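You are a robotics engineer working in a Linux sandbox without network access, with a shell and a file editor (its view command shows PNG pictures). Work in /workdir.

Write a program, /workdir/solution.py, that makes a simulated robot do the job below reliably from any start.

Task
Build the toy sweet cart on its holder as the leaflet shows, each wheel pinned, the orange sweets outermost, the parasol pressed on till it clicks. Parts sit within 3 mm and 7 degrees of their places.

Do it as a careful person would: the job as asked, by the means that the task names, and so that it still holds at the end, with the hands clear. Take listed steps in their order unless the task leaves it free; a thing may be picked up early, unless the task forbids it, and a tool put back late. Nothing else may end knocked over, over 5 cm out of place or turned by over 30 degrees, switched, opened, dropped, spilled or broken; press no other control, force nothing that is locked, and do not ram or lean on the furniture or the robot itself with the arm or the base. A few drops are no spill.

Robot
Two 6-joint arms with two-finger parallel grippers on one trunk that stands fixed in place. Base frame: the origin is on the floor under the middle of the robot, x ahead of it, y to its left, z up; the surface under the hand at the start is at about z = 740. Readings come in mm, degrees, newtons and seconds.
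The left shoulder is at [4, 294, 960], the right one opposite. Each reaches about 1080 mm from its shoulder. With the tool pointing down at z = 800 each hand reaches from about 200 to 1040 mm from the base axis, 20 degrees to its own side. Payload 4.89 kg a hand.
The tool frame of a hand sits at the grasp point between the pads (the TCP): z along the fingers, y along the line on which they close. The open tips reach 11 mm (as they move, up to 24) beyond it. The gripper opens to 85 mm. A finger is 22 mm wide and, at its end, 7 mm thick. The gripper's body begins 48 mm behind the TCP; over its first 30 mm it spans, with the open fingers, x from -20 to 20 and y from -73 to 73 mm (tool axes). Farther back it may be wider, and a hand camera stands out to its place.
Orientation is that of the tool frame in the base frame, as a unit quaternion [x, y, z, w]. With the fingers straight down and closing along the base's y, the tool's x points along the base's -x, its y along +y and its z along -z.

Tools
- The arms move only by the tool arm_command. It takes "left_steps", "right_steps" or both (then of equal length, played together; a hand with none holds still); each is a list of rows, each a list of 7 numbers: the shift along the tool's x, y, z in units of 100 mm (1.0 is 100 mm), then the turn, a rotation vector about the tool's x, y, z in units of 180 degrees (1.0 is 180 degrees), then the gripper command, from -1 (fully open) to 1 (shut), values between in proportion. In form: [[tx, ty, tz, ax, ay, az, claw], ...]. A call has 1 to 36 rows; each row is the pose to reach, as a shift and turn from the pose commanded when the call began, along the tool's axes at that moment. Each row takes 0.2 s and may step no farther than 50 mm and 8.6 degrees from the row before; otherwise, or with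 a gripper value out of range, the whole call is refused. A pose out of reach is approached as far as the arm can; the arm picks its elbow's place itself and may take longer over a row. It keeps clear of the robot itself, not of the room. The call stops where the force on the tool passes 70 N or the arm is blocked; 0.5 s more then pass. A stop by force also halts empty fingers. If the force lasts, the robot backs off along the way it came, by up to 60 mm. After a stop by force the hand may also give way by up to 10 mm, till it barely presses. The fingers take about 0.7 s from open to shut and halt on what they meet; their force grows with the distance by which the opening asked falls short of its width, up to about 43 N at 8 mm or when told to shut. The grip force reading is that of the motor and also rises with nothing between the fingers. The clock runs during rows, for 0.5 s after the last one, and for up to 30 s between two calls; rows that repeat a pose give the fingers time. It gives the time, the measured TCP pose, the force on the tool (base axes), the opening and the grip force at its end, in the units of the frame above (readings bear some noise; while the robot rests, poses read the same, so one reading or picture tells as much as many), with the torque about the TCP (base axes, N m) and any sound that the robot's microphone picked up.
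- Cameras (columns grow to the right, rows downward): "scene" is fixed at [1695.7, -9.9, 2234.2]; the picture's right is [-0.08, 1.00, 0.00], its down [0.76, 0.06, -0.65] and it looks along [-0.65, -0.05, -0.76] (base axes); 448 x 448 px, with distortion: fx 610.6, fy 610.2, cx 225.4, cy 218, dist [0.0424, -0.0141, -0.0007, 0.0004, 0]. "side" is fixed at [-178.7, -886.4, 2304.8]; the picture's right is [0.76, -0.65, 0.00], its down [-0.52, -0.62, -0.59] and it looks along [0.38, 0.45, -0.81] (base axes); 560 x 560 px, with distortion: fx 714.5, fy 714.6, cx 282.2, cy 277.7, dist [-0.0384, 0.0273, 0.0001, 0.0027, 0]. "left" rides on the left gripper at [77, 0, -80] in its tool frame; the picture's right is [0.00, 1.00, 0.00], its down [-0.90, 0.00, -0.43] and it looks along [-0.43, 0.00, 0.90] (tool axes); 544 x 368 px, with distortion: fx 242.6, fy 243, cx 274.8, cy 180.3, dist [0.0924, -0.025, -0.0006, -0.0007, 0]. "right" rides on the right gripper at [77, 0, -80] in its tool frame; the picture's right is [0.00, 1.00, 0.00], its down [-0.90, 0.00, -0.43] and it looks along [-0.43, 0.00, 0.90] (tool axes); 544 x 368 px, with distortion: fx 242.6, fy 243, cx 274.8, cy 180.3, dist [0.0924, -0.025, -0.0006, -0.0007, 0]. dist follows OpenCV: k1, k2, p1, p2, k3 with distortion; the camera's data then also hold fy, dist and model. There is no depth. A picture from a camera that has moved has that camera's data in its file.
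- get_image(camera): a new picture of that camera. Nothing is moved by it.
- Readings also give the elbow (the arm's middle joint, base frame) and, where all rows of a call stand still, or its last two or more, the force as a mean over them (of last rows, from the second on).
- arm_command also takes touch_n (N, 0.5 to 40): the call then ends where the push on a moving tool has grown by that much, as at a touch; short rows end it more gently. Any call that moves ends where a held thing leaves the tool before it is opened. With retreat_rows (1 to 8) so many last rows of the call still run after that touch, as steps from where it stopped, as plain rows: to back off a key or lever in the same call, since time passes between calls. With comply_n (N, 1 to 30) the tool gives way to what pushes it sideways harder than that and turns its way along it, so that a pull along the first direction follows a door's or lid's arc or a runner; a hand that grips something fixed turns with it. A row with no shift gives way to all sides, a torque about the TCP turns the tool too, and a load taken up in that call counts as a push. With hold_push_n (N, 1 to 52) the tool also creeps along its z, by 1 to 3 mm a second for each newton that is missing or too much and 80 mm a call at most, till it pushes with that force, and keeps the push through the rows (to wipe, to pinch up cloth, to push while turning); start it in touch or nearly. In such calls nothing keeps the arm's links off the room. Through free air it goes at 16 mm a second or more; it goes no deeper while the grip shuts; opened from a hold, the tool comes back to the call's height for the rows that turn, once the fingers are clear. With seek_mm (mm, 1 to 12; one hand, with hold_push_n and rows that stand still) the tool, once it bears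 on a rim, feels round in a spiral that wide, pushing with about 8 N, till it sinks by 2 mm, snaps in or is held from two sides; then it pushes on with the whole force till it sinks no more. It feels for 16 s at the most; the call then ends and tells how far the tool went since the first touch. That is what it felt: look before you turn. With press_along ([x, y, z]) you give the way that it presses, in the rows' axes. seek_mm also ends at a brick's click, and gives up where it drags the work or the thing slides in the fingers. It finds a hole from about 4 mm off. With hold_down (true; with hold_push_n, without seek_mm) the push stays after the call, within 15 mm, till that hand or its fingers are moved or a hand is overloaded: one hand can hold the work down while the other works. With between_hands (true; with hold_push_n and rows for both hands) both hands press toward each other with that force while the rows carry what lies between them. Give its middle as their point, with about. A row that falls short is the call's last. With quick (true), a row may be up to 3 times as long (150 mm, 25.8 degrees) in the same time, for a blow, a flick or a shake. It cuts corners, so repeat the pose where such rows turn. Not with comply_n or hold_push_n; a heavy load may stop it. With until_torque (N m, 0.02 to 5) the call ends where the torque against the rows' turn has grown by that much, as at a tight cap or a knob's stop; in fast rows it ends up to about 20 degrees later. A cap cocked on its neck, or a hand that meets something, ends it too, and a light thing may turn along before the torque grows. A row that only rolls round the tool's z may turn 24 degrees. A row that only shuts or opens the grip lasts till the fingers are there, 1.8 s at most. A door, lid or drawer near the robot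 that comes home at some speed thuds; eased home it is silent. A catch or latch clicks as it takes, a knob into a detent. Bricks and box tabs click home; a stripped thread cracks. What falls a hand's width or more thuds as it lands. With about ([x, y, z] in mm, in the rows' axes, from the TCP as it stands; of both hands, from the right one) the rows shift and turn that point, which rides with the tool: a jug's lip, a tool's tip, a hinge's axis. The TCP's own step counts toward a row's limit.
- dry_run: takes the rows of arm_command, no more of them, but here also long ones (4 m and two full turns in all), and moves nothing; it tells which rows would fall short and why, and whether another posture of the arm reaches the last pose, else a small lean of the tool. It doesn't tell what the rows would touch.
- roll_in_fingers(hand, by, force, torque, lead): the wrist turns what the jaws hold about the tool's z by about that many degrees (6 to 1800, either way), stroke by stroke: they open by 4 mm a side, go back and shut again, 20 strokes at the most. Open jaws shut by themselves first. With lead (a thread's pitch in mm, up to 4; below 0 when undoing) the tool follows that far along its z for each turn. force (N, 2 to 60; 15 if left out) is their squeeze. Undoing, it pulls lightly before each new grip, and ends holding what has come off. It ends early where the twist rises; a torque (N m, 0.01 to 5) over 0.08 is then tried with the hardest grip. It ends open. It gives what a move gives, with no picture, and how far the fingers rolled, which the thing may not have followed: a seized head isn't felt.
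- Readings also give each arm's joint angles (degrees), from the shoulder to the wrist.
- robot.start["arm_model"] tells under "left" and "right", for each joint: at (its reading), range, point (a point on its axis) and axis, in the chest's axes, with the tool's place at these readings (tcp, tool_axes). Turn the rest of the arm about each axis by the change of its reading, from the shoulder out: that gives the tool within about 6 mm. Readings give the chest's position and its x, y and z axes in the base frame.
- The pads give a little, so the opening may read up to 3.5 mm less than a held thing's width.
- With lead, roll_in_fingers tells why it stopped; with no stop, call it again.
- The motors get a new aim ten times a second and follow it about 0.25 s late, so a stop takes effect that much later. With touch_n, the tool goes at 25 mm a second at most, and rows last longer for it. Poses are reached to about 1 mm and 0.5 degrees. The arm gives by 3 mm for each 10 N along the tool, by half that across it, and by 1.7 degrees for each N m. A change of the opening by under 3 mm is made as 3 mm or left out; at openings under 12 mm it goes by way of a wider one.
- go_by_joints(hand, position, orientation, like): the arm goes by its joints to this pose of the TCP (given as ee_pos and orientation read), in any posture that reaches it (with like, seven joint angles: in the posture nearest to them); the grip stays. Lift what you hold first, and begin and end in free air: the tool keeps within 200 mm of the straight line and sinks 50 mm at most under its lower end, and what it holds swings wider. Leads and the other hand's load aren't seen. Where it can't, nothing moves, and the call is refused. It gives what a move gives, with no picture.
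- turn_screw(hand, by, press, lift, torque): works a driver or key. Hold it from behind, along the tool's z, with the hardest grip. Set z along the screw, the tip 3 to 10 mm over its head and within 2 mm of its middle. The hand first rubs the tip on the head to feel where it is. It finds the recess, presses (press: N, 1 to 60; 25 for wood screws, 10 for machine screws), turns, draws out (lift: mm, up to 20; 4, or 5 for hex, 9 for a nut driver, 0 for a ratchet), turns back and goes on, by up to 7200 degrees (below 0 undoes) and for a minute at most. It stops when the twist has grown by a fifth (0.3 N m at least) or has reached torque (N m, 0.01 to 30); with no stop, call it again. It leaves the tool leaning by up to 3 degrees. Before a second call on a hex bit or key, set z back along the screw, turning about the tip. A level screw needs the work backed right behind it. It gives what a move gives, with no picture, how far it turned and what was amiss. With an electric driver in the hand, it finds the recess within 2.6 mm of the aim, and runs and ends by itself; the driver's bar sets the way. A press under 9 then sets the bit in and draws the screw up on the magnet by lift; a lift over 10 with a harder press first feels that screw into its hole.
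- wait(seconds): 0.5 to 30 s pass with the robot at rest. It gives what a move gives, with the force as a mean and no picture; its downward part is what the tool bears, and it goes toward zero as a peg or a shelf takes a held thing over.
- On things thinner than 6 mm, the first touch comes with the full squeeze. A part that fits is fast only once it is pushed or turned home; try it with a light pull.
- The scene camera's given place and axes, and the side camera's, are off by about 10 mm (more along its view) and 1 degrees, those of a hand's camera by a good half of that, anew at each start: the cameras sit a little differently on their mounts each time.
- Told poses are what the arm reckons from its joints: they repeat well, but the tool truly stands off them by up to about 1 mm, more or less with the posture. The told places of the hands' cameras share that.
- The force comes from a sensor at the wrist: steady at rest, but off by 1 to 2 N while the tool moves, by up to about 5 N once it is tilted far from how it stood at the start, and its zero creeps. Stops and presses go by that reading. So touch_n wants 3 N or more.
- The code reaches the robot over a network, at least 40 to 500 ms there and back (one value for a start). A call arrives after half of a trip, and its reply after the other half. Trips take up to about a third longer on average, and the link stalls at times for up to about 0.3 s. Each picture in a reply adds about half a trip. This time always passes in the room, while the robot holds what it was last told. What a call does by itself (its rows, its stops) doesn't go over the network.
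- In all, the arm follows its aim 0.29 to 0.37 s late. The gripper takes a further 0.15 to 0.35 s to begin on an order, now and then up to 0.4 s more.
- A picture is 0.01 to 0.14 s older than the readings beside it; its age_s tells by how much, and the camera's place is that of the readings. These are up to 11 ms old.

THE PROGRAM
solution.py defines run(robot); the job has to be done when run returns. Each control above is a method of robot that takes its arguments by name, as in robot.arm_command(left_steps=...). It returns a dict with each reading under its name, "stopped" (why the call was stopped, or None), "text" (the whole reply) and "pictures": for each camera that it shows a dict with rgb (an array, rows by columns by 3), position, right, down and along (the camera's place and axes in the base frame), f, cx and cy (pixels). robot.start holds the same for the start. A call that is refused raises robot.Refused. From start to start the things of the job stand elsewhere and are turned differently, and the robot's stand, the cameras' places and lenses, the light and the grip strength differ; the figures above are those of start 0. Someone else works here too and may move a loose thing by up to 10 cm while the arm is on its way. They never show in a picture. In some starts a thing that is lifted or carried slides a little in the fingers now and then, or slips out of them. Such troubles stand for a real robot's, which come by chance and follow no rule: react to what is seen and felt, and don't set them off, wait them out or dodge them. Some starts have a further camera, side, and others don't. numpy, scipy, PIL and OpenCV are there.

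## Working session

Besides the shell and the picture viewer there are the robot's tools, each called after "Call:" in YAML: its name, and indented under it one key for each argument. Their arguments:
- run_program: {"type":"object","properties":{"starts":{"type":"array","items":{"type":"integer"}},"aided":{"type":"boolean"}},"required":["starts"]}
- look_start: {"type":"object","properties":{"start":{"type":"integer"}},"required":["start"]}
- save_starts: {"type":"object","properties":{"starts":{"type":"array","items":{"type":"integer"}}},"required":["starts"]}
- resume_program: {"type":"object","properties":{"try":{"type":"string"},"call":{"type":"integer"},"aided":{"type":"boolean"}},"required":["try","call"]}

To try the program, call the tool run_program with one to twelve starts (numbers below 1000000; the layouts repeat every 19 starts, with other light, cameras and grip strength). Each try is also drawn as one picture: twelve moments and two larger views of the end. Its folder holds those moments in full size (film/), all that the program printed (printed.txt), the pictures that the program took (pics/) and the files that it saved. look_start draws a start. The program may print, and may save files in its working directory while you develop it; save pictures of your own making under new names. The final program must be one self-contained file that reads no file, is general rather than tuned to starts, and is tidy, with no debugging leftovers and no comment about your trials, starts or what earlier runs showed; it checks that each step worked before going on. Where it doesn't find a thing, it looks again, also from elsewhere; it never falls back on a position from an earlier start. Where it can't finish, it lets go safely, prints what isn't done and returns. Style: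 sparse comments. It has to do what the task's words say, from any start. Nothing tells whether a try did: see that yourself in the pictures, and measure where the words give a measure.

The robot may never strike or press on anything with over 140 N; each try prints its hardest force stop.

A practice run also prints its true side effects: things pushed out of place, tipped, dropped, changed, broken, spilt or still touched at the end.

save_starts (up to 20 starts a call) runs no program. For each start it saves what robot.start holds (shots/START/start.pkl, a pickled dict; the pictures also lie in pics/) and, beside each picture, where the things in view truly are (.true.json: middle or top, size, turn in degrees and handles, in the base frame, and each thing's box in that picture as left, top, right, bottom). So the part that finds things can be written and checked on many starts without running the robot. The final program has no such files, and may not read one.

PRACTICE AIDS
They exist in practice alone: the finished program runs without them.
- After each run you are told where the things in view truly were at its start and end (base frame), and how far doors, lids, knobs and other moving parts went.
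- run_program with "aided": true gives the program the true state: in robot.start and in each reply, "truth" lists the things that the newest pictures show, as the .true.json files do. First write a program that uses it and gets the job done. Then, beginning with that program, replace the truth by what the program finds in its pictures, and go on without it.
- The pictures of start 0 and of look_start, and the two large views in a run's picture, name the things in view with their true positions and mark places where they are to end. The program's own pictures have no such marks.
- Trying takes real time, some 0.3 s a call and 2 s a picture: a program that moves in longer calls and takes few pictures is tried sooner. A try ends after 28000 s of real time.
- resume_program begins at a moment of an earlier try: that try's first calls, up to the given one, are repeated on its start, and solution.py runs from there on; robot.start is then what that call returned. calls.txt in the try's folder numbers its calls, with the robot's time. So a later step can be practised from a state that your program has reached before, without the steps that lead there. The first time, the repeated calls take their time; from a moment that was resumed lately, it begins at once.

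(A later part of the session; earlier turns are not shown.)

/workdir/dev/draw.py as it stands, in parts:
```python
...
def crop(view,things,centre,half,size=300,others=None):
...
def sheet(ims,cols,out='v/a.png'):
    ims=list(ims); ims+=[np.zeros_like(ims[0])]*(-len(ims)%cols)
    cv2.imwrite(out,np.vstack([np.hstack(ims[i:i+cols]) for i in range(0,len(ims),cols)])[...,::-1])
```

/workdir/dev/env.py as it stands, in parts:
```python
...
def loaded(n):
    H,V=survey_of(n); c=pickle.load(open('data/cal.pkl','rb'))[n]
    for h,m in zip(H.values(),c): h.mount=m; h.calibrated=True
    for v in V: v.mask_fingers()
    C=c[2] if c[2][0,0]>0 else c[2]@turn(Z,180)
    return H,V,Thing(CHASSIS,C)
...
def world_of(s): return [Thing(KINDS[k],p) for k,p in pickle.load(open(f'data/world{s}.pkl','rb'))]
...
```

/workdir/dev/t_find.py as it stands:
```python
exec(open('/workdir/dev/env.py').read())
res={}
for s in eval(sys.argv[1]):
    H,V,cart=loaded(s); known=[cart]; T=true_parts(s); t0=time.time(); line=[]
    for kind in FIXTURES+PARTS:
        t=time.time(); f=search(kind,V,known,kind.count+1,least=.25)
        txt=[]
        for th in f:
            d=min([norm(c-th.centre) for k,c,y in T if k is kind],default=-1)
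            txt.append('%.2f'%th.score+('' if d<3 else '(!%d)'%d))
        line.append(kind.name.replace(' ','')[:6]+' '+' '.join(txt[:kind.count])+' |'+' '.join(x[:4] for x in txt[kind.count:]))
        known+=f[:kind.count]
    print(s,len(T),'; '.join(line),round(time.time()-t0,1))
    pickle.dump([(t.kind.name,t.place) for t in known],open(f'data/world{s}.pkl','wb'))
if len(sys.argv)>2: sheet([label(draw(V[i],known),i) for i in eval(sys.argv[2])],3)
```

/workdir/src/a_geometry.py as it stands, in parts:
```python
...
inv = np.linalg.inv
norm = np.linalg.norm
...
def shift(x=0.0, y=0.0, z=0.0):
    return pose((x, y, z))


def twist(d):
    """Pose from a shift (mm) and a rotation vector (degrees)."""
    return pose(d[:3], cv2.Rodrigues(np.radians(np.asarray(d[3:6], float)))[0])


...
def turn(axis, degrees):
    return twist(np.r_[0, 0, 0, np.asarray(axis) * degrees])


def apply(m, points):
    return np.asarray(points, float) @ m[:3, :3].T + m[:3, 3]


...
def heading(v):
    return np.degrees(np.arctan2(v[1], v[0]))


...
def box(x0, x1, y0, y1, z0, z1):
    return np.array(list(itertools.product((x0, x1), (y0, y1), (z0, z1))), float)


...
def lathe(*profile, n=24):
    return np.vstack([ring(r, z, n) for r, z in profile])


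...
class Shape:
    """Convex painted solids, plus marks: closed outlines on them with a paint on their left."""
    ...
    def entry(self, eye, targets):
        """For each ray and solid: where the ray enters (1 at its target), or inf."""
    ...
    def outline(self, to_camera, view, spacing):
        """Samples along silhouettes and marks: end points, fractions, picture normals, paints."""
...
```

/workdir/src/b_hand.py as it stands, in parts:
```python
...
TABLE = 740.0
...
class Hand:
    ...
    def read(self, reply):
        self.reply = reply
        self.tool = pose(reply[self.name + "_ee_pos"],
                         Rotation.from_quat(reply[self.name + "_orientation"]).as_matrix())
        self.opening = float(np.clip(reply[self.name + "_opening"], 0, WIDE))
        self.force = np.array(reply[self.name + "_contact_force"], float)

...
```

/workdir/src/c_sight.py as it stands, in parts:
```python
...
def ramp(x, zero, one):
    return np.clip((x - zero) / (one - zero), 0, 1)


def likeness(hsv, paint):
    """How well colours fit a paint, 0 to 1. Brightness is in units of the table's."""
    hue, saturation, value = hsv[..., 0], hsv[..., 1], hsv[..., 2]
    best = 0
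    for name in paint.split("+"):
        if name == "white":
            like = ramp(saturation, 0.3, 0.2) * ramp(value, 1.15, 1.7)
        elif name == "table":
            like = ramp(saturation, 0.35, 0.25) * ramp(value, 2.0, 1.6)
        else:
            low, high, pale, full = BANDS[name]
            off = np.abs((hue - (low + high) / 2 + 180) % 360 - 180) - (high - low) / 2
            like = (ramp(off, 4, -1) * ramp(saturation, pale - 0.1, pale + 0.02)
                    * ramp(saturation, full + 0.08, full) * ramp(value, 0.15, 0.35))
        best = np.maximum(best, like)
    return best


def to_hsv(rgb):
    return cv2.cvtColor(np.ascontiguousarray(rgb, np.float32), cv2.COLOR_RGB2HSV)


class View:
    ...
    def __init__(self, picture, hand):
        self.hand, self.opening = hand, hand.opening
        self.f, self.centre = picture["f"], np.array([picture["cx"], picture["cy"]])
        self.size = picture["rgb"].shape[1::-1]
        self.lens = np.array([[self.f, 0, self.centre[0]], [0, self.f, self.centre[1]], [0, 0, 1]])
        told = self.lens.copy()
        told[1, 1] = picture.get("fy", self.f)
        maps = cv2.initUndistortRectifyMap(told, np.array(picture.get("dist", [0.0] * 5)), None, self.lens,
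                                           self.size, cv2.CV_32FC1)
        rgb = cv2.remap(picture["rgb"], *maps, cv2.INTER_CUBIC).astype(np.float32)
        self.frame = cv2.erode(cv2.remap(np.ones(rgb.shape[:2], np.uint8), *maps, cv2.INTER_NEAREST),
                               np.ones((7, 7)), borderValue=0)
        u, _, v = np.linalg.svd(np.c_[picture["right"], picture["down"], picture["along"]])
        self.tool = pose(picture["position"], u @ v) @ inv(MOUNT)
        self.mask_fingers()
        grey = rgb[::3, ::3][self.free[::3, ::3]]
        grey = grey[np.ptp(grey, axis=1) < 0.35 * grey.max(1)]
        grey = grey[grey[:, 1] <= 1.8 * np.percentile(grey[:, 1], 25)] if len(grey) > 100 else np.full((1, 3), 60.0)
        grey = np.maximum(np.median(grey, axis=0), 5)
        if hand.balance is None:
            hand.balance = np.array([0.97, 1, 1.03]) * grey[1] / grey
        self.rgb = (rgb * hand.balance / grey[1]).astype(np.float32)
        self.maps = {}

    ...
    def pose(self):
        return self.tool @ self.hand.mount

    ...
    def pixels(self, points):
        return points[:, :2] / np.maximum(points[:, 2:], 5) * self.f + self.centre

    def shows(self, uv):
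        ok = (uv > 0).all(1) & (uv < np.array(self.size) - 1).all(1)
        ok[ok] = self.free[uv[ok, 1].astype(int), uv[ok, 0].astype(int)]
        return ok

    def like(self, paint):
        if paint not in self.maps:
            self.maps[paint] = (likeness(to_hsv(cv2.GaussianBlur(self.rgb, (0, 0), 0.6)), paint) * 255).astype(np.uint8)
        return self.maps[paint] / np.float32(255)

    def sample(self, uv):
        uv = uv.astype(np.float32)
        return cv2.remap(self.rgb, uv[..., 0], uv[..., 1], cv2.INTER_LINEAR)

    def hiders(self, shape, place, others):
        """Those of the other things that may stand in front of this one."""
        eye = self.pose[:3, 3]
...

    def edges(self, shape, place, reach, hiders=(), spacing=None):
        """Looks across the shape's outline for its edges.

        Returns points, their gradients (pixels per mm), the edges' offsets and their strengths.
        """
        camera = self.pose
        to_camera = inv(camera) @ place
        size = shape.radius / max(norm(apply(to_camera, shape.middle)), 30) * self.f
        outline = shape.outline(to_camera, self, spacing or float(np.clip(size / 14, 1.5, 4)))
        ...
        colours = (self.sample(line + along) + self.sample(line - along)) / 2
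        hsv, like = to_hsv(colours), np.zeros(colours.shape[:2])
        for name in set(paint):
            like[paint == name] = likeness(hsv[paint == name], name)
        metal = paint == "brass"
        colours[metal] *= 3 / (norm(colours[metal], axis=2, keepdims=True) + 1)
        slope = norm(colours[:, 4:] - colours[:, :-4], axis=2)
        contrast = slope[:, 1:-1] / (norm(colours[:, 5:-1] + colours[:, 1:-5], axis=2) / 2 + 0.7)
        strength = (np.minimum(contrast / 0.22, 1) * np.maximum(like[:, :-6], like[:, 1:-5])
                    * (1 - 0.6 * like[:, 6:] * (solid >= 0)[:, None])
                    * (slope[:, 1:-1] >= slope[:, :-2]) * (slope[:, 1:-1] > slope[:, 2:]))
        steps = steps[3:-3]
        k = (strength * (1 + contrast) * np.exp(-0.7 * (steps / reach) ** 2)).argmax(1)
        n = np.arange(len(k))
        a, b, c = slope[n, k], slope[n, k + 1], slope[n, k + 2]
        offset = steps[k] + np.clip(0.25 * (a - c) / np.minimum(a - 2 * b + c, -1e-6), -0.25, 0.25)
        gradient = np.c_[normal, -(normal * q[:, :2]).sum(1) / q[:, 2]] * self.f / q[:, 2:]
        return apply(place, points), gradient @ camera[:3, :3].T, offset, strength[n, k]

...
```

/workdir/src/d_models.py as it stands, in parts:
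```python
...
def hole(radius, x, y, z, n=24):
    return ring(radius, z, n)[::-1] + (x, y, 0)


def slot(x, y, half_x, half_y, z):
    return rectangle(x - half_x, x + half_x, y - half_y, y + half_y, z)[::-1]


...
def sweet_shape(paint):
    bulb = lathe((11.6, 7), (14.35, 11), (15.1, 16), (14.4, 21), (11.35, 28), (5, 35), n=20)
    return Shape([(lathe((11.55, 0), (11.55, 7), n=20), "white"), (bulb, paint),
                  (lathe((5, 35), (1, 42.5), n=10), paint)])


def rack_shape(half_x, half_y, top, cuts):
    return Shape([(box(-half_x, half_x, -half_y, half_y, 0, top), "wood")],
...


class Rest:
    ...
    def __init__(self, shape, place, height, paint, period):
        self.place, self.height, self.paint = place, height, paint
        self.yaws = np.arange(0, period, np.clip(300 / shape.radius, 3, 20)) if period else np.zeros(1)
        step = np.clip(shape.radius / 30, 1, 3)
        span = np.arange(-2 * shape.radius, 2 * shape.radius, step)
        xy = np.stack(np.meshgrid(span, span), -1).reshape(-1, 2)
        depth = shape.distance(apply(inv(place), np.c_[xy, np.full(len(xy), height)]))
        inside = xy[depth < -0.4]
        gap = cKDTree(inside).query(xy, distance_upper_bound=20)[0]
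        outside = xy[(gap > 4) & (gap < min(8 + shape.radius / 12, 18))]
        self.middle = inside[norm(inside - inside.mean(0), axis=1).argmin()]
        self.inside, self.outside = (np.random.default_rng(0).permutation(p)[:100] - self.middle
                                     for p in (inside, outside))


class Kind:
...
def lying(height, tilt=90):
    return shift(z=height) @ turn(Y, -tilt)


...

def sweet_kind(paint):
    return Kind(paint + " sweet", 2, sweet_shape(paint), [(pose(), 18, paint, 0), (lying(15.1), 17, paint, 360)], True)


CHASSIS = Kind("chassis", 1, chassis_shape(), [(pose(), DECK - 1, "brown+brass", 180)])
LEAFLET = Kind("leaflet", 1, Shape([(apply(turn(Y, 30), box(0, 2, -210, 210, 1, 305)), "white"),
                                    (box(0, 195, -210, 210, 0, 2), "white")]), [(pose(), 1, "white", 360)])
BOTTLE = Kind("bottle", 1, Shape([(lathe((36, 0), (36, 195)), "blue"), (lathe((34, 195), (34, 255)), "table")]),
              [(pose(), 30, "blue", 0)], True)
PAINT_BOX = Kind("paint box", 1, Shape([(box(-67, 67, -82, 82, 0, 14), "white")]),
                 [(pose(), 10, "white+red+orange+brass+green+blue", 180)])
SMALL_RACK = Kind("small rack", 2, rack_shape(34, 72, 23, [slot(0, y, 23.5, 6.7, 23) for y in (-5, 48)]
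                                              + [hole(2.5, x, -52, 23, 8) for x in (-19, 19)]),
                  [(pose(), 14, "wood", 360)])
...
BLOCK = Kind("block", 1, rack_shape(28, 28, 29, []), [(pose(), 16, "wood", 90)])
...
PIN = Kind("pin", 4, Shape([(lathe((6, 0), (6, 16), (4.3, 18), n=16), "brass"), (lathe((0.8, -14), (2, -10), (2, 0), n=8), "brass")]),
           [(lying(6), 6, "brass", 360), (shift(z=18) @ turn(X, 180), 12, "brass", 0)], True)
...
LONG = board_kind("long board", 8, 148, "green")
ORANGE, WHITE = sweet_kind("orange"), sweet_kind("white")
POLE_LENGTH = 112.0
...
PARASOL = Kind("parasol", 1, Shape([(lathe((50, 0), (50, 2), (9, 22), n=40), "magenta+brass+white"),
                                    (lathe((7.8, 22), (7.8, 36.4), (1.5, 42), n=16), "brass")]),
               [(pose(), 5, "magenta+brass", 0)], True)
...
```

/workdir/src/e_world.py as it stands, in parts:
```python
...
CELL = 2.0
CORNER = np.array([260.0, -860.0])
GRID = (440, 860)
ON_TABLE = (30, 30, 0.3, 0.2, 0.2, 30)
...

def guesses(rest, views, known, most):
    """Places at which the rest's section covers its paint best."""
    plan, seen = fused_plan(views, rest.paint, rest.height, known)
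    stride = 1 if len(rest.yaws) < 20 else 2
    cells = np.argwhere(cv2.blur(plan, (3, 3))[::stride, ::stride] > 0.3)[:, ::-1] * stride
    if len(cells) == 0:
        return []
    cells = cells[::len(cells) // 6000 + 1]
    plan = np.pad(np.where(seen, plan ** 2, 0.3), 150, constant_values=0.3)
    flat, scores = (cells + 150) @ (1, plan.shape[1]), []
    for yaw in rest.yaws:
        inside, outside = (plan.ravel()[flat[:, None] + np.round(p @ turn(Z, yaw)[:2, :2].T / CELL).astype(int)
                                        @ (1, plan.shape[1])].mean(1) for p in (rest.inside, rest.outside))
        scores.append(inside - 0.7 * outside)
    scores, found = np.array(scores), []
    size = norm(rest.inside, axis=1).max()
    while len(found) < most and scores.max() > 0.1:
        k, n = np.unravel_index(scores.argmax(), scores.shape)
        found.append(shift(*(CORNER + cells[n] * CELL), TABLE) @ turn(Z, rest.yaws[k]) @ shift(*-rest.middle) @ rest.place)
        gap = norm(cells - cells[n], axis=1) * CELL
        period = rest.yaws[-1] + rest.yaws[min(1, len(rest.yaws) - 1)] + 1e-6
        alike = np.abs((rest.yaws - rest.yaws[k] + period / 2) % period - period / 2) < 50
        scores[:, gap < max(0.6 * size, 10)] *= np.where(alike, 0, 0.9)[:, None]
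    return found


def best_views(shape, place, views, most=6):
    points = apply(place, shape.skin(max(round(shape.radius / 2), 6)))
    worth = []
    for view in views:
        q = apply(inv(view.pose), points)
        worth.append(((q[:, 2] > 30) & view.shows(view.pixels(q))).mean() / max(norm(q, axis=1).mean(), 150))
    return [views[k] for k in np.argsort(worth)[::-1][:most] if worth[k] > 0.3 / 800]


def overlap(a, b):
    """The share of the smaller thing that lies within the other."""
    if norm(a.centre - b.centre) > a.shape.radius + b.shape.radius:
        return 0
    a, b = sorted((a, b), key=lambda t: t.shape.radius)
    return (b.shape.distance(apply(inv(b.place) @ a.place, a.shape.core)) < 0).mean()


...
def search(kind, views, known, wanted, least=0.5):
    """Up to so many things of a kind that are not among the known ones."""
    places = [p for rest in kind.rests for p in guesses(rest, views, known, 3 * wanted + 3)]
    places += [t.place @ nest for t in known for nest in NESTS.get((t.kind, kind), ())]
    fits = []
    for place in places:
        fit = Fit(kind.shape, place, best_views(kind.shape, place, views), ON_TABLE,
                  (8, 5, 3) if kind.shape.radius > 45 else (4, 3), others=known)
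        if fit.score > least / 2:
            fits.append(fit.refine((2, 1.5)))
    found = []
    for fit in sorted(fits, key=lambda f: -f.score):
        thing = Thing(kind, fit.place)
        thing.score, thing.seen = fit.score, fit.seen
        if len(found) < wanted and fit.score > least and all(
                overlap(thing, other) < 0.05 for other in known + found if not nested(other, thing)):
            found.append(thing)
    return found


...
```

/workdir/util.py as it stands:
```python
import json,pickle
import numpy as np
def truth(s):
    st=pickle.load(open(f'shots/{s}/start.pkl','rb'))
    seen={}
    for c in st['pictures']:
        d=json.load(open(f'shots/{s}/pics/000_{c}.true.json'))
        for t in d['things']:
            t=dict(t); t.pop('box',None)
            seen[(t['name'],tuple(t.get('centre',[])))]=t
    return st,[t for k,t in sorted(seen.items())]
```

View /workdir/v/a.png

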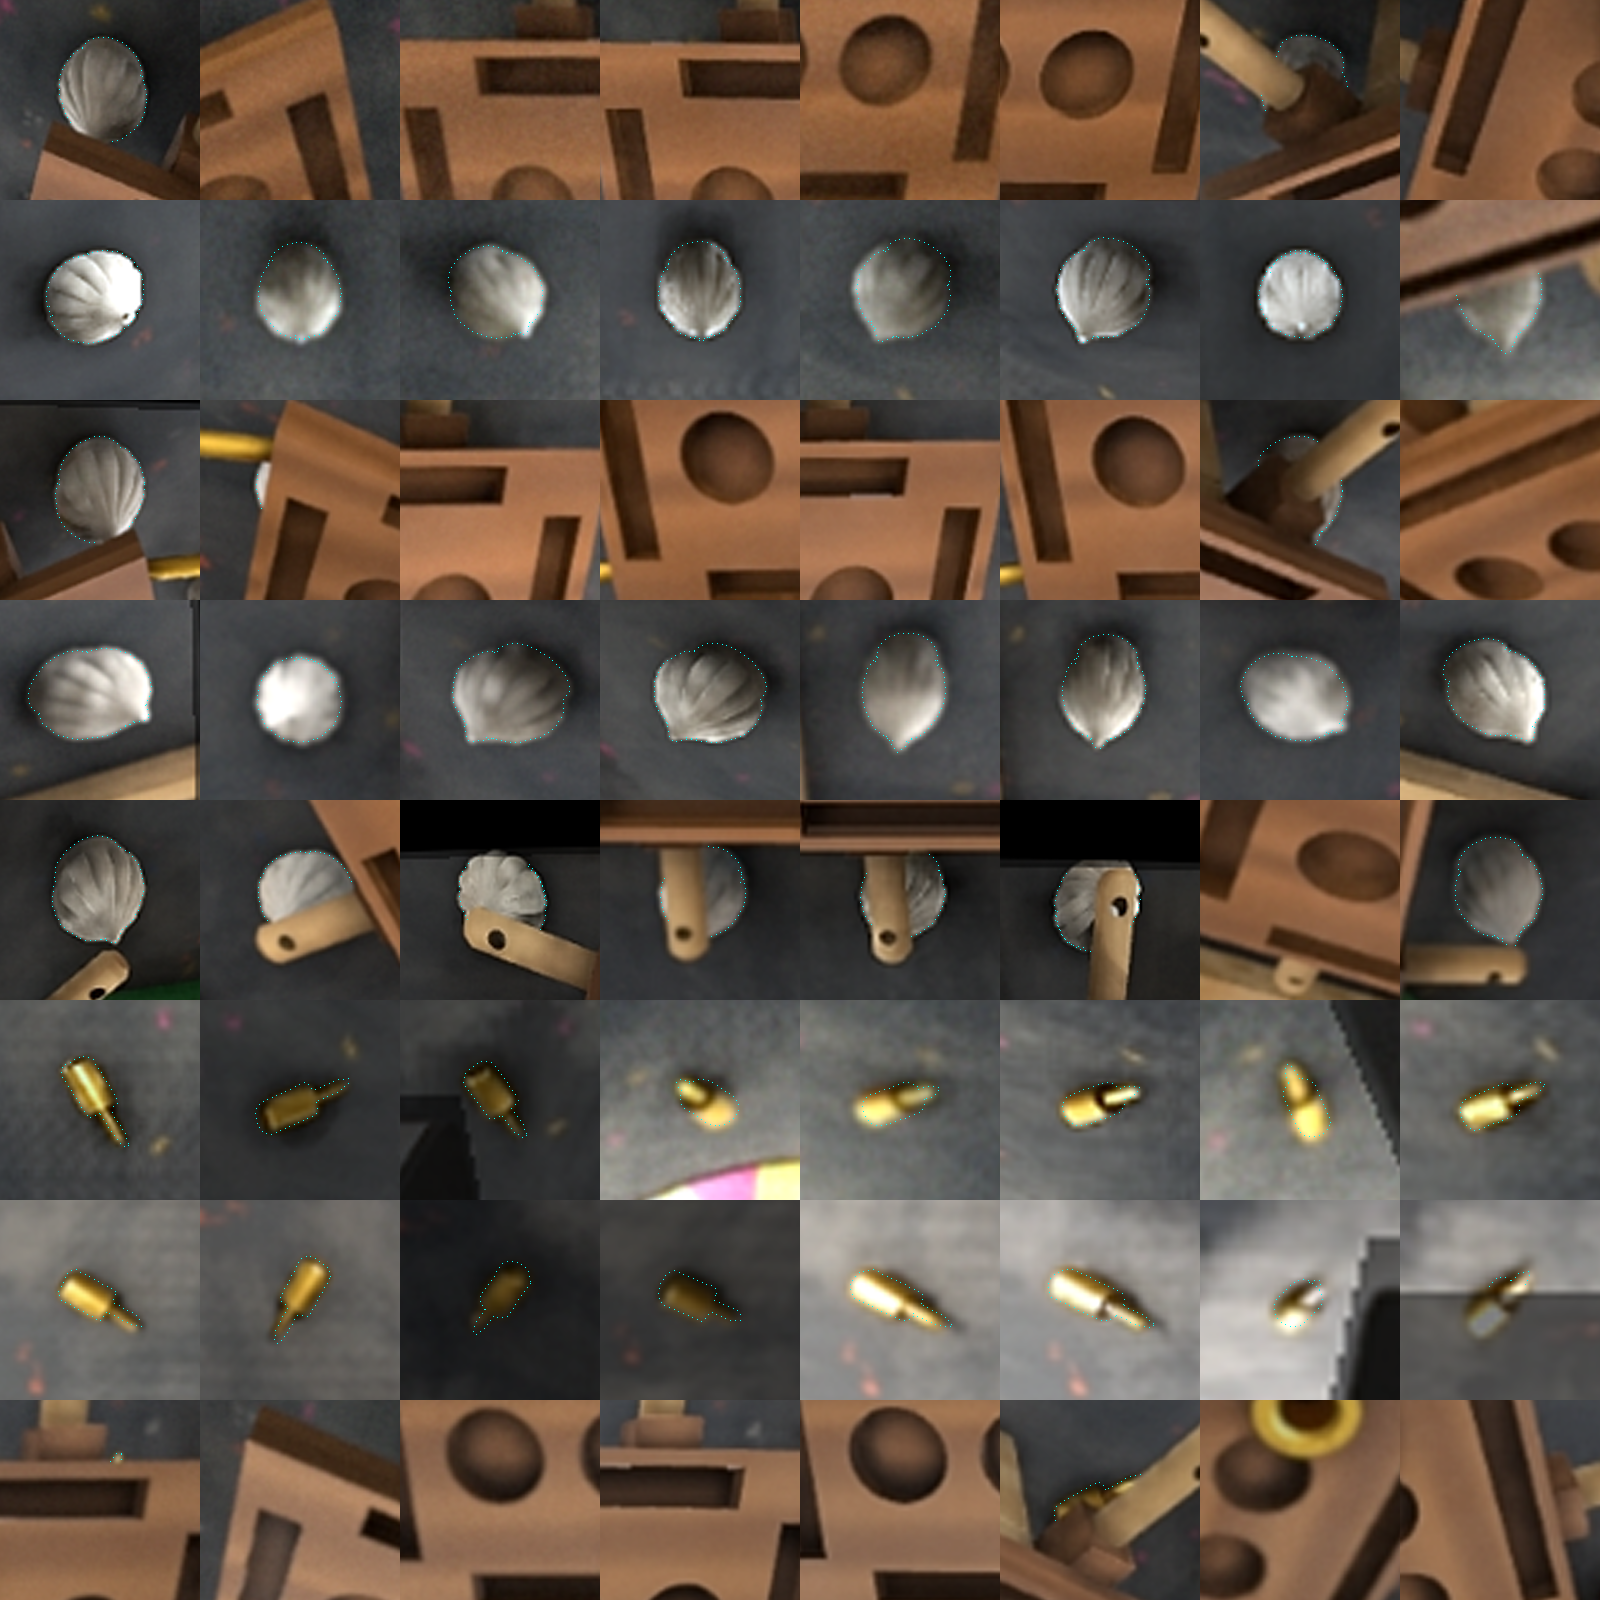

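```bash
cd /workdir; python3 - <<'E'
s=open('src/c_sight.py').read()
s=s.replace('''        elif name == "table":''','''        elif name == "plaster":
            like = ramp(saturation, 0.33, 0.23) * ramp(value, 0.5, 0.9)
        elif name == "table":''')
s=s.replace('''        self.rgb = (rgb * hand.balance / grey[1]).astype(np.float32)
''','''        top = rgb.max(2, keepdims=True)
        glare = 1 + 0.7 * ramp(top, 200, 255)
        rgb = (rgb * hand.balance / grey[1]).astype(np.float32)
        top = rgb.max(2, keepdims=True)
        self.rgb = np.maximum(top - (top - rgb) * glare, 0)
''')
old=s[s.index("    def like(self"):s.index("    def sample(self")]
s=s.replace(old,'''    def like(self, paint):
        if paint not in self.maps:
            hsv = to_hsv(cv2.GaussianBlur(self.rgb, (0, 0), 0.6))
            like = likeness(hsv, paint)
            if paint == "plaster":
                ground = cv2.morphologyEx(cv2.blur(hsv[..., 2], (7, 7)), cv2.MORPH_OPEN, np.ones((61, 61)))
                like *= ramp(hsv[..., 2] / (ground + 0.05), 1.25, 1.7)
            self.maps[paint] = (like * 255).astype(np.uint8)
        return self.maps[paint] / np.float32(255)

''')
s=s.replace('''        strength = (np.minimum(contrast / 0.22, 1) * np.maximum(like[:, :-6], like[:, 1:-5])
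                    * (1 - 0.6 * like[:, 6:] * (solid >= 0)[:, None])
''','''        same = like[:, 6:] * (solid >= 0)[:, None] * np.where(
            (paint == "plaster")[:, None], 1.5 * ramp(hsv[:, 6:, 2] / (hsv[:, :-6, 2] + 0.01), 0.75, 1), 1)
        strength = (np.minimum(contrast / 0.22, 1) * np.maximum(like[:, :-6], like[:, 1:-5]) * (1 - 0.6 * same)
''')
s=s.replace('''    def edges(self, shape''','''    def share_seen(self, shape, place, others):
        points = apply(place, shape.core[:24])
        q = apply(inv(self.pose), points)
        ok = (q[:, 2] > 30) & self.shows(self.pixels(q))
        for other in self.hiders(shape, place, others) if ok.any() else ():
            back = inv(other.place)
            ok &= ~(other.shape.entry(apply(back, self.pose[:3, 3]), apply(back, points)) < 1).any(1)
        return ok.mean()

    def edges(self, shape''')
open('src/c_sight.py','w').write(s)

s=open('src/d_models.py').read()
s=s.replace('n=20), "white"), (bulb','n=20), "plaster"), (bulb')
s=s.replace('''def sweet_kind(paint):
    return Kind(paint + " sweet", 2, sweet_shape(paint), [(pose(), 18, paint, 0), (lying(15.1), 17, paint, 360)], True)''','''def sweet_kind(name, paint):
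    return Kind(name, 2, sweet_shape(paint), [(pose(), 24, paint, 0), (lying(15.1), 20, paint, 360)], True)''')
s=s.replace('sweet_kind("orange"), sweet_kind("white")','sweet_kind("orange sweet", "orange"), sweet_kind("white sweet", "plaster")')
s=s.replace("self.place, self.height, self.paint = place, height, paint","self.place, self.height, self.paint, self.period = place, height, paint, period")
open('src/d_models.py','w').write(s)

s=open('src/e_world.py').read()
s=s.replace("GRID = (440, 860)","GRID = (500, 860)")
old=s[s.index("def best_views"):s.index("def overlap")]
s=s.replace(old,'''def best_views(shape, place, views, others, most=6):
    middle = apply(place, shape.middle)
    worth = [v.share_seen(shape, place, others) / max(norm(v.pose[:3, 3] - middle), 150) for v in views]
    return [views[k] for k in np.argsort(worth)[::-1][:most] if worth[k] > 0.2 / 600]


''')
s=s.replace("best_views(kind.shape, place, views), ON_TABLE","best_views(kind.shape, place, views, known), ON_TABLE")
s=s.replace('''    if len(cells) == 0:
        return []
''','''    for chassis in (t for t in known if t.kind is CHASSIS):
        cells = cells[on_table(chassis, CORNER + cells * CELL)]
    if len(cells) == 0:
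        return []
''')
s=s.replace('''def guesses(''','''def on_table(chassis, xy, margin=-15):
    xy = xy - chassis.place[:2, 3]
    return (np.abs(xy[..., 0] - 125) < 350 - margin) & (np.abs(xy[..., 1]) < 700 - margin)


def guesses(''')
old=s[s.index("        found.append(shift(*(CORNER"):s.index("def best_views")]
s=s.replace(old,'''        found.append([shift(*(CORNER + cells[n] * CELL), TABLE) @ turn(Z, rest.yaws[k] + flip)
                      @ shift(*-rest.middle) @ rest.place for flip in (0, 180)[:1 + (rest.period == 360)]])
        alike = np.abs((rest.yaws - rest.yaws[k] + 90) % 180 - 90) < 35
        scores[:, norm(cells - cells[n], axis=1) * CELL < max(0.6 * size, 10)] *= np.where(alike, 0, 0.8)[:, None]
    return sum(found, [])


''')
s=s.replace("3 * wanted + 3)","2 * wanted + 3)")
open('src/e_world.py','w').write(s)
E
cat > dev/dims.py <<'E'
def fit_dims(build,p,cases,free=(0,1,5),reaches=(6,4,3,2,1.5,1.5),prior=.05):
    """cases: list of (place, views, others)"""
    names=list(p); x=np.array(list(p.values()),float); mk=lambda x: build(type('P',(),dict(zip(names,x))))
    places=[c[0] for c in cases]; k=len(x); nf=len(free)
    for reach in reaches:
        sh=mk(x); D=[(mk(x+.05*np.eye(k)[i]).points-sh.points)/.05 for i in range(k)]
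        rows=[];off=[];w=[]
        for n,(c,pl) in enumerate(zip(cases,places)):
            for v in c[1]:
                e=v.edges(sh,pl,reach,v.hiders(sh,pl,c[2]))
                if e is None: continue
                P,g,o,st=e; L=apply(inv(pl),P); gl=g@pl[:3,:3]
                i,j,t,_,_,_=sh.outline(inv(v.pose)@pl,v,.5); Q=sh.points[i]+(sh.points[j]-sh.points[i])*t[:,None]; m=cKDTree(Q).query(L)[1]
                J=np.zeros((len(o),k+nf*len(cases)))
                for a in range(k): J[:,a]=((D[a][i[m]]*(1-t[m,None])+D[a][j[m]]*t[m,None])*gl).sum(1)
                J[:,k+nf*n:k+nf*n+nf]=np.c_[g,np.radians(np.cross(P-pl[:3,3],g))][:,free]
                rows.append(J); off.append(o); w.append(st)
        J=np.vstack(rows);o=np.concatenate(off);st=np.concatenate(w); d=np.zeros(J.shape[1])
        for it in range(6):
            W=st/(1+((o-J@d)/max(reach/3,.5))**2); d=np.linalg.solve((J.T*W)@J+np.eye(len(d))*prior,J.T@(W*o))
        x+=d[:k]
        for n in range(len(cases)):
            t=np.zeros(6); t[list(free)]=d[k+nf*n:k+nf*n+nf]; places[n]=pose(places[n][:3,3]+t[:3],twist(t)[:3,:3]@places[n][:3,:3])
    print({n:round(float(a),2) for n,a in zip(names,x)},'med',np.median(abs(o)).round(2),len(o))
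    return mk(x),places
E
echo "exec(open('/workdir/dev/dims.py').read())" >> dev/env.py
python3 - <<'E'
exec(open('/workdir/dev/env.py').read())
D={s:(loaded(s),world_of(s)) for s in(0,10,15,12)}
def cases(kind,n=6): return [(t.place,best_views(t.shape,t.place,L[1],[o for o in W if o is not t],n),[o for o in W if o is not t]) for L,W in D.values() for t in W if t.kind is kind]
for s,(L,W) in D.items(): print(s,[(t.kind.name,apply(inv(L[2].place),t.place[:3,3])[:2].round(),round(heading(t.place[:3,0]))) for t in W if t.kind in(LEAFLET,BOTTLE,PAINT_BOX)])
sh,pl=fit_dims(lambda g:Shape([(lathe((g.r,0),(g.r,g.h)),'blue'),(lathe((g.r2,g.h),(g.r2,g.H)),'table')]),dict(r=36,h=195,r2=34,H=255),cases(BOTTLE,10),(0,1),(9,9,6,4,3,2))
ims=[crop(v,[type('T',(),dict(shape=sh,place=p))],p[:3,3]+(0,0,130),170,260) for c,p in zip(cases(BOTTLE,3),pl) for v in c[1]]
fit_dims(lambda g:Shape([(apply(turn(Y,g.a),box(0,2,-g.w,g.w,1,g.L)),'white'),(box(0,g.d,-g.w,g.w,0,2),'white')]),dict(a=30,w=210,L=305,d=195),cases(LEAFLET,12))
fit_dims(lambda g:Shape([(lathe((g.R,0),(g.R,g.e),(g.rc,g.hc),n=40),'magenta+brass+white'),(lathe((g.rk,g.hc),(g.rk,g.hk),(1.5,g.H),n=16),'brass')]),dict(R=50,e=2,rc=9,hc=22,rk=7.8,hk=36.4,H=42),cases(PARASOL),(0,1),(2,2,1.5))
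fit_dims(lambda g:Shape([(lathe((g.r,0),(g.r,g.h),(g.r2,g.H),n=16),'brass'),(lathe((g.t,-g.L),(g.s,-g.L+g.c),(g.s,0),n=8),'brass')]),dict(r=6,h=16,r2=4.3,H=18,t=.8,L=14,s=2,c=4),cases(PIN,3),(0,1,5),(2,2,1.5),prior=1)
fit_dims(lambda g:rack_shape(g.a,g.b,g.h,[slot(0,y,g.l,g.w,g.h) for y in(g.y1,g.y2)]+[hole(2.5,x,g.y3,g.h,8) for x in(-g.x,g.x)]),dict(a=34,b=72,h=23,l=23.5,w=6.7,y1=-5,y2=48,y3=-52,x=19),cases(SMALL_RACK)[::2],reaches=(2,2,1.5))
fit_dims(lambda g:rack_shape(g.a,g.a,g.h,[]),dict(a=28,h=29),cases(BLOCK),reaches=(2,2,1.5))
sheet(ims,6)
E
python3 dev/t_find.py "range(0,19,2)" > v/o1.txt & python3 dev/t_find.py "range(1,19,2)" > v/o2.txt; wait; sort -n v/o1.txt v/o2.txt
```

```text
0 [('leaflet', array([236.,  48.]), 3), ('bottle', array([ 337., -549.]), -73), ('paint box', array([355., 518.]), 12)]
10 [('leaflet', array([237.,  13.]), -2), ('bottle', array([ 359., -582.]), 63), ('paint box', array([356., 519.]), 11)]
15 [('leaflet', array([224.,  10.]), 2), ('bottle', array([ 355., -577.]), -34), ('paint box', array([352., 518.]), 11)]
12 [('leaflet', array([228., -50.]), 3), ('bottle', array([ 342., -551.]), 20), ('paint box', array([355., 520.]), 12)]
{'r': 35.83, 'h': 190.53, 'r2': 32.0, 'H': 261.71} med 0.47 491
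{'a': 28.76, 'w': 210.11, 'L': 305.23, 'd': 192.63} med 0.38 5722
{'R': 50.03, 'e': 2.05, 'rc': 8.19, 'hc': 26.06, 'rk': 7.14, 'hk': 35.68, 'H': 38.8} med 0.38 2422
{'r': 5.93, 'h': 15.21, 'r2': 3.96, 'H': 17.21, 't': 1.25, 'L': 13.31, 's': 2.39, 'c': 2.93} med 0.27 2216
{'a': 34.3, 'b': 72.34, 'h': 22.86, 'l': 23.64, 'w': 6.33, 'y1': -5.09, 'y2': 47.98, 'y3': -52.08, 'x': 19.03} med 0.27 4458
{'a': 28.22, 'h': 28.76} med 0.23 3441
0 16 leafle 0.91 |0.31; bottle 0.62 |; paintb 0.84 |; bigrac 0.93 |; smallr 0.94 0.92 |0.25; block 0.87 |; paraso 0.72 |; pole 0.72 |; wheel 0.80 0.74 0.67 0.61 |; longbo 0.74 0.68 |; shortb 0.72 0.66 |; orange 0.91 0.87 |; whites 0.97 0.88 |0.35; pin 0.85 0.84 0.81 0.79 | 16.4
1 16 leafle 0.69 |0.29; bottle 0.55 |0.30; paintb 0.70 |0.58; bigrac 0.93 |; smallr 0.93 0.92 |; block 0.90 |; paraso 0.75 |; pole 0.81 |; wheel 0.82 0.80 0.77 0.76 |; longbo 0.80 0.74 |; shortb 0.72 0.67 |; orange 0.90 0.90 |; whites 0.96 0.95 |0.48; pin 0.85 0.85 0.83 0.76 | 15.6
2 16 leafle 0.82 |; bottle 0.67 |; paintb 0.32 |; bigrac 0.76 |; smallr 0.88 0.55 |; block 0.32 |; paraso 0.48 |; pole 0.81 |0.55; wheel 0.74 0.73 0.68 0.61 |; longbo 0.67 0.63 |; shortb 0.70 0.66 |; orange 0.85 0.83 |; whites 0.92 0.85 |0.30; pin 0.79 0.75 0.75 0.69 |0.38 15.1
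3 16 leafle 0.89 |0.28; bottle 0.56 |; paintb 0.77 |; bigrac 0.93 |; smallr 0.90 0.56 |0.34; block 0.83 |0.38; paraso 0.65 |; pole 0.72 |0.49; wheel 0.80 0.76 0.76 0.70 |; longbo 0.86 0.68 |; shortb 0.75 0.68 |; orange 0.86 0.86 |; whites 0.96 0.94 |0.47; pin 0.87 0.80 0.79 0.71 |0.28 15.3
4 16 leafle 0.60 |0.36; bottle 0.58 |0.30; paintb 0.71 |0.37; bigrac 0.92 |; smallr 0.89 0.58 |; block 0.85 |; paraso 0.65 |; pole 0.72 |; wheel 0.85 0.75 0.73 0.71 |; longbo 0.69 0.66 |; shortb 0.69 0.68 |0.54; orange 0.86 0.82 |; whites 0.92 0.90 |0.39; pin 0.85 0.78 0.76 0.74 | 15.3
5 16 leafle 0.94 |0.40; bottle 0.65 |; paintb 0.88 |; bigrac 0.93 |; smallr 0.62 0.54 |; block 0.88 |; paraso 0.73 |; pole 0.82 |0.31; wheel 0.84 0.77 0.76 0.74 |; longbo 0.84 0.66 |; shortb 0.85 0.74 |; orange 0.89 0.86 |; whites 0.96 0.84 |0.32; pin 0.89 0.84 0.81 0.77 | 15.2
6 16 leafle 0.89 |0.31; bottle 0.52 |0.30; paintb 0.77 |; bigrac 0.91 |; smallr 0.91 0.91 |; block 0.76 |; paraso 0.74 |; pole 0.66 |; wheel 0.63 0.63 0.61 0.57 |; longbo 0.76 0.74 |; shortb 0.70 0.63 |; orange 0.87 0.82 |; whites 0.94 0.92 |0.31; pin 0.88 0.86 0.77 0.70 | 15.8
7 16 leafle 0.91 |0.41; bottle 0.65 |0.40; paintb 0.45 |; bigrac 0.90 |0.28; smallr 0.91 0.86 |0.26; block 0.86 |; paraso 0.72 |; pole 0.71 |; wheel 0.80 0.77 0.75 0.71 |; longbo 0.64 0.63 |; shortb 0.65 0.63 |; orange 0.86 0.84 |; whites 0.97 0.96 |0.47; pin 0.80 0.76 0.74 0.73 | 15.3
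8 16 leafle 0.61 |; bottle 0.57 |; paintb 0.57 |0.25; bigrac 0.92 |; smallr 0.88 0.87 |; block 0.73 |; paraso 0.68 |; pole 0.78 |; wheel 0.73 0.73 0.67 0.62 |; longbo 0.78 0.68 |; shortb 0.80 0.74 |; orange 0.92 0.90 |; whites 0.93 0.88 |0.58; pin 0.85 0.79 0.79 0.51(!769) |0.33 15.2
9 16 leafle 0.86 |0.37; bottle 0.89 |; paintb 0.62 |; bigrac 0.92 |; smallr 0.93 0.55 |; block 0.84 |; paraso 0.66 |; pole 0.68 |0.27; wheel 0.84 0.74 0.71 0.69 |; longbo 0.86 0.66 |; shortb 0.74 0.66 |0.32; orange 0.84 0.79 |; whites 0.96 0.86 |0.51; pin 0.85 0.82 0.79 0.76 |0.46 15.0
10 16 leafle 0.25 |; bottle 0.79 |; paintb 0.38 |0.32; bigrac 0.81 |; smallr 0.84 0.58 |; block 0.84 |0.33; paraso 0.61 |; pole 0.71 |0.56; wheel 0.74 0.70 0.66 0.62 |; longbo 0.76 0.62 |; shortb 0.67 0.66 |0.35; orange 0.88 0.87 |; whites 0.96 0.94 |0.49; pin 0.85 0.84 0.78 0.73 |0.34 15.2
11 16 leafle 0.88 |; bottle 0.67 |0.32; paintb 0.73 |; bigrac 0.91 |; smallr 0.90 0.89 |; block 0.81 |; paraso 0.68 |; pole 0.63 |0.62; wheel 0.77 0.76 0.70 0.61 |; longbo 0.77 0.69 |; shortb 0.69 0.68 |; orange 0.88 0.87 |; whites 0.94 0.92 |0.39; pin 0.87 0.80 0.79 0.71 | 15.6
12 16 leafle 0.58 |; bottle 0.72 |; paintb 0.84 |; bigrac 0.68 |; smallr 0.92 0.60 |; block 0.88 |; paraso 0.65 |; pole 0.70 |0.32; wheel 0.73 0.73 0.65 0.62 |; longbo 0.85 0.66 |; shortb 0.70 0.63 |; orange 0.90 0.84 |; whites 0.95 0.90 |0.56; pin 0.82 0.79 0.78 0.75 | 15.0
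13 16 leafle 0.92 |0.40; bottle 0.63 |; paintb 0.88 |; bigrac 0.72 |; smallr 0.91 0.90 |; block 0.84 |0.27; paraso 0.71 |; pole 0.77 |0.54; wheel 0.79 0.74 0.74 0.68 |; longbo 0.83 0.67 |; shortb 0.73 0.70 |0.25; orange 0.92 0.82 |; whites 0.94 0.91 |0.49; pin 0.82 0.79 0.79 0.77 | 14.8
14 16 leafle 0.93 |0.32; bottle 0.54 |0.42; paintb 0.67 |; bigrac 0.94 |; smallr 0.92 0.92 |0.25; block 0.85 |; paraso 0.71 |; pole 0.66 |0.47; wheel 0.71 0.69 0.66 0.62 |; longbo 0.78 0.76 |; shortb 0.71 0.62 |; orange 0.91 0.89 |; whites 0.94 0.88 |0.31; pin 0.87 0.82 0.79 0.67(!13) | 15.2
15 16 leafle 0.64 |0.29; bottle 0.91 |; paintb 0.84 |; bigrac 0.66 |0.26; smallr 0.90 0.54 |; block 0.87 |; paraso 0.64 |; pole 0.66 |0.65; wheel 0.82 0.77 0.75 0.72 |; longbo 0.85 0.71 |; shortb 0.79 0.78 |0.42; orange 0.88 0.81 |; whites 0.98 0.93 |0.50; pin 0.86 0.84 0.83 0.78 | 14.1
16 16 leafle 0.84 |; bottle 0.64 |; paintb 0.32 |; bigrac 0.94 |; smallr 0.90 0.58 |; block  |; paraso 0.72 |; pole  |; wheel 0.76 0.74 0.72 0.69 |; longbo 0.84 0.66 |; shortb 0.71 0.65 |; orange 0.92 0.88 |; whites 0.98 0.91 |0.44; pin 0.82 0.82 0.79 0.77 |0.45 14.3
17 16 leafle 0.80 |; bottle 0.50 |0.34; paintb 0.77 |; bigrac 0.86 |; smallr 0.93 0.91 |; block 0.84 |0.45; paraso 0.73 |; pole 0.78 |0.34; wheel 0.77 0.75 0.74 0.74 |; longbo 0.78 0.64 |; shortb 0.85 0.68 |; orange 0.83 0.76 |; whites 0.91 0.87 |0.44; pin 0.86 0.84 0.81 0.75 | 15.1
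18 16 leafle 0.88 |; bottle 0.57 |0.37; paintb 0.65 |; bigrac 0.70 |; smallr 0.90 0.85 |; block 0.81 |; paraso 0.74 |; pole 0.67 |; wheel 0.71 0.69 0.68 0.65 |; longbo 0.65 0.38(!9) |; shortb 0.66 0.61 |; orange 0.86 0.85 |; whites 0.94 0.86 |0.44; pin 0.78 0.77 0.75(!3) 0.65 | 13.5
```

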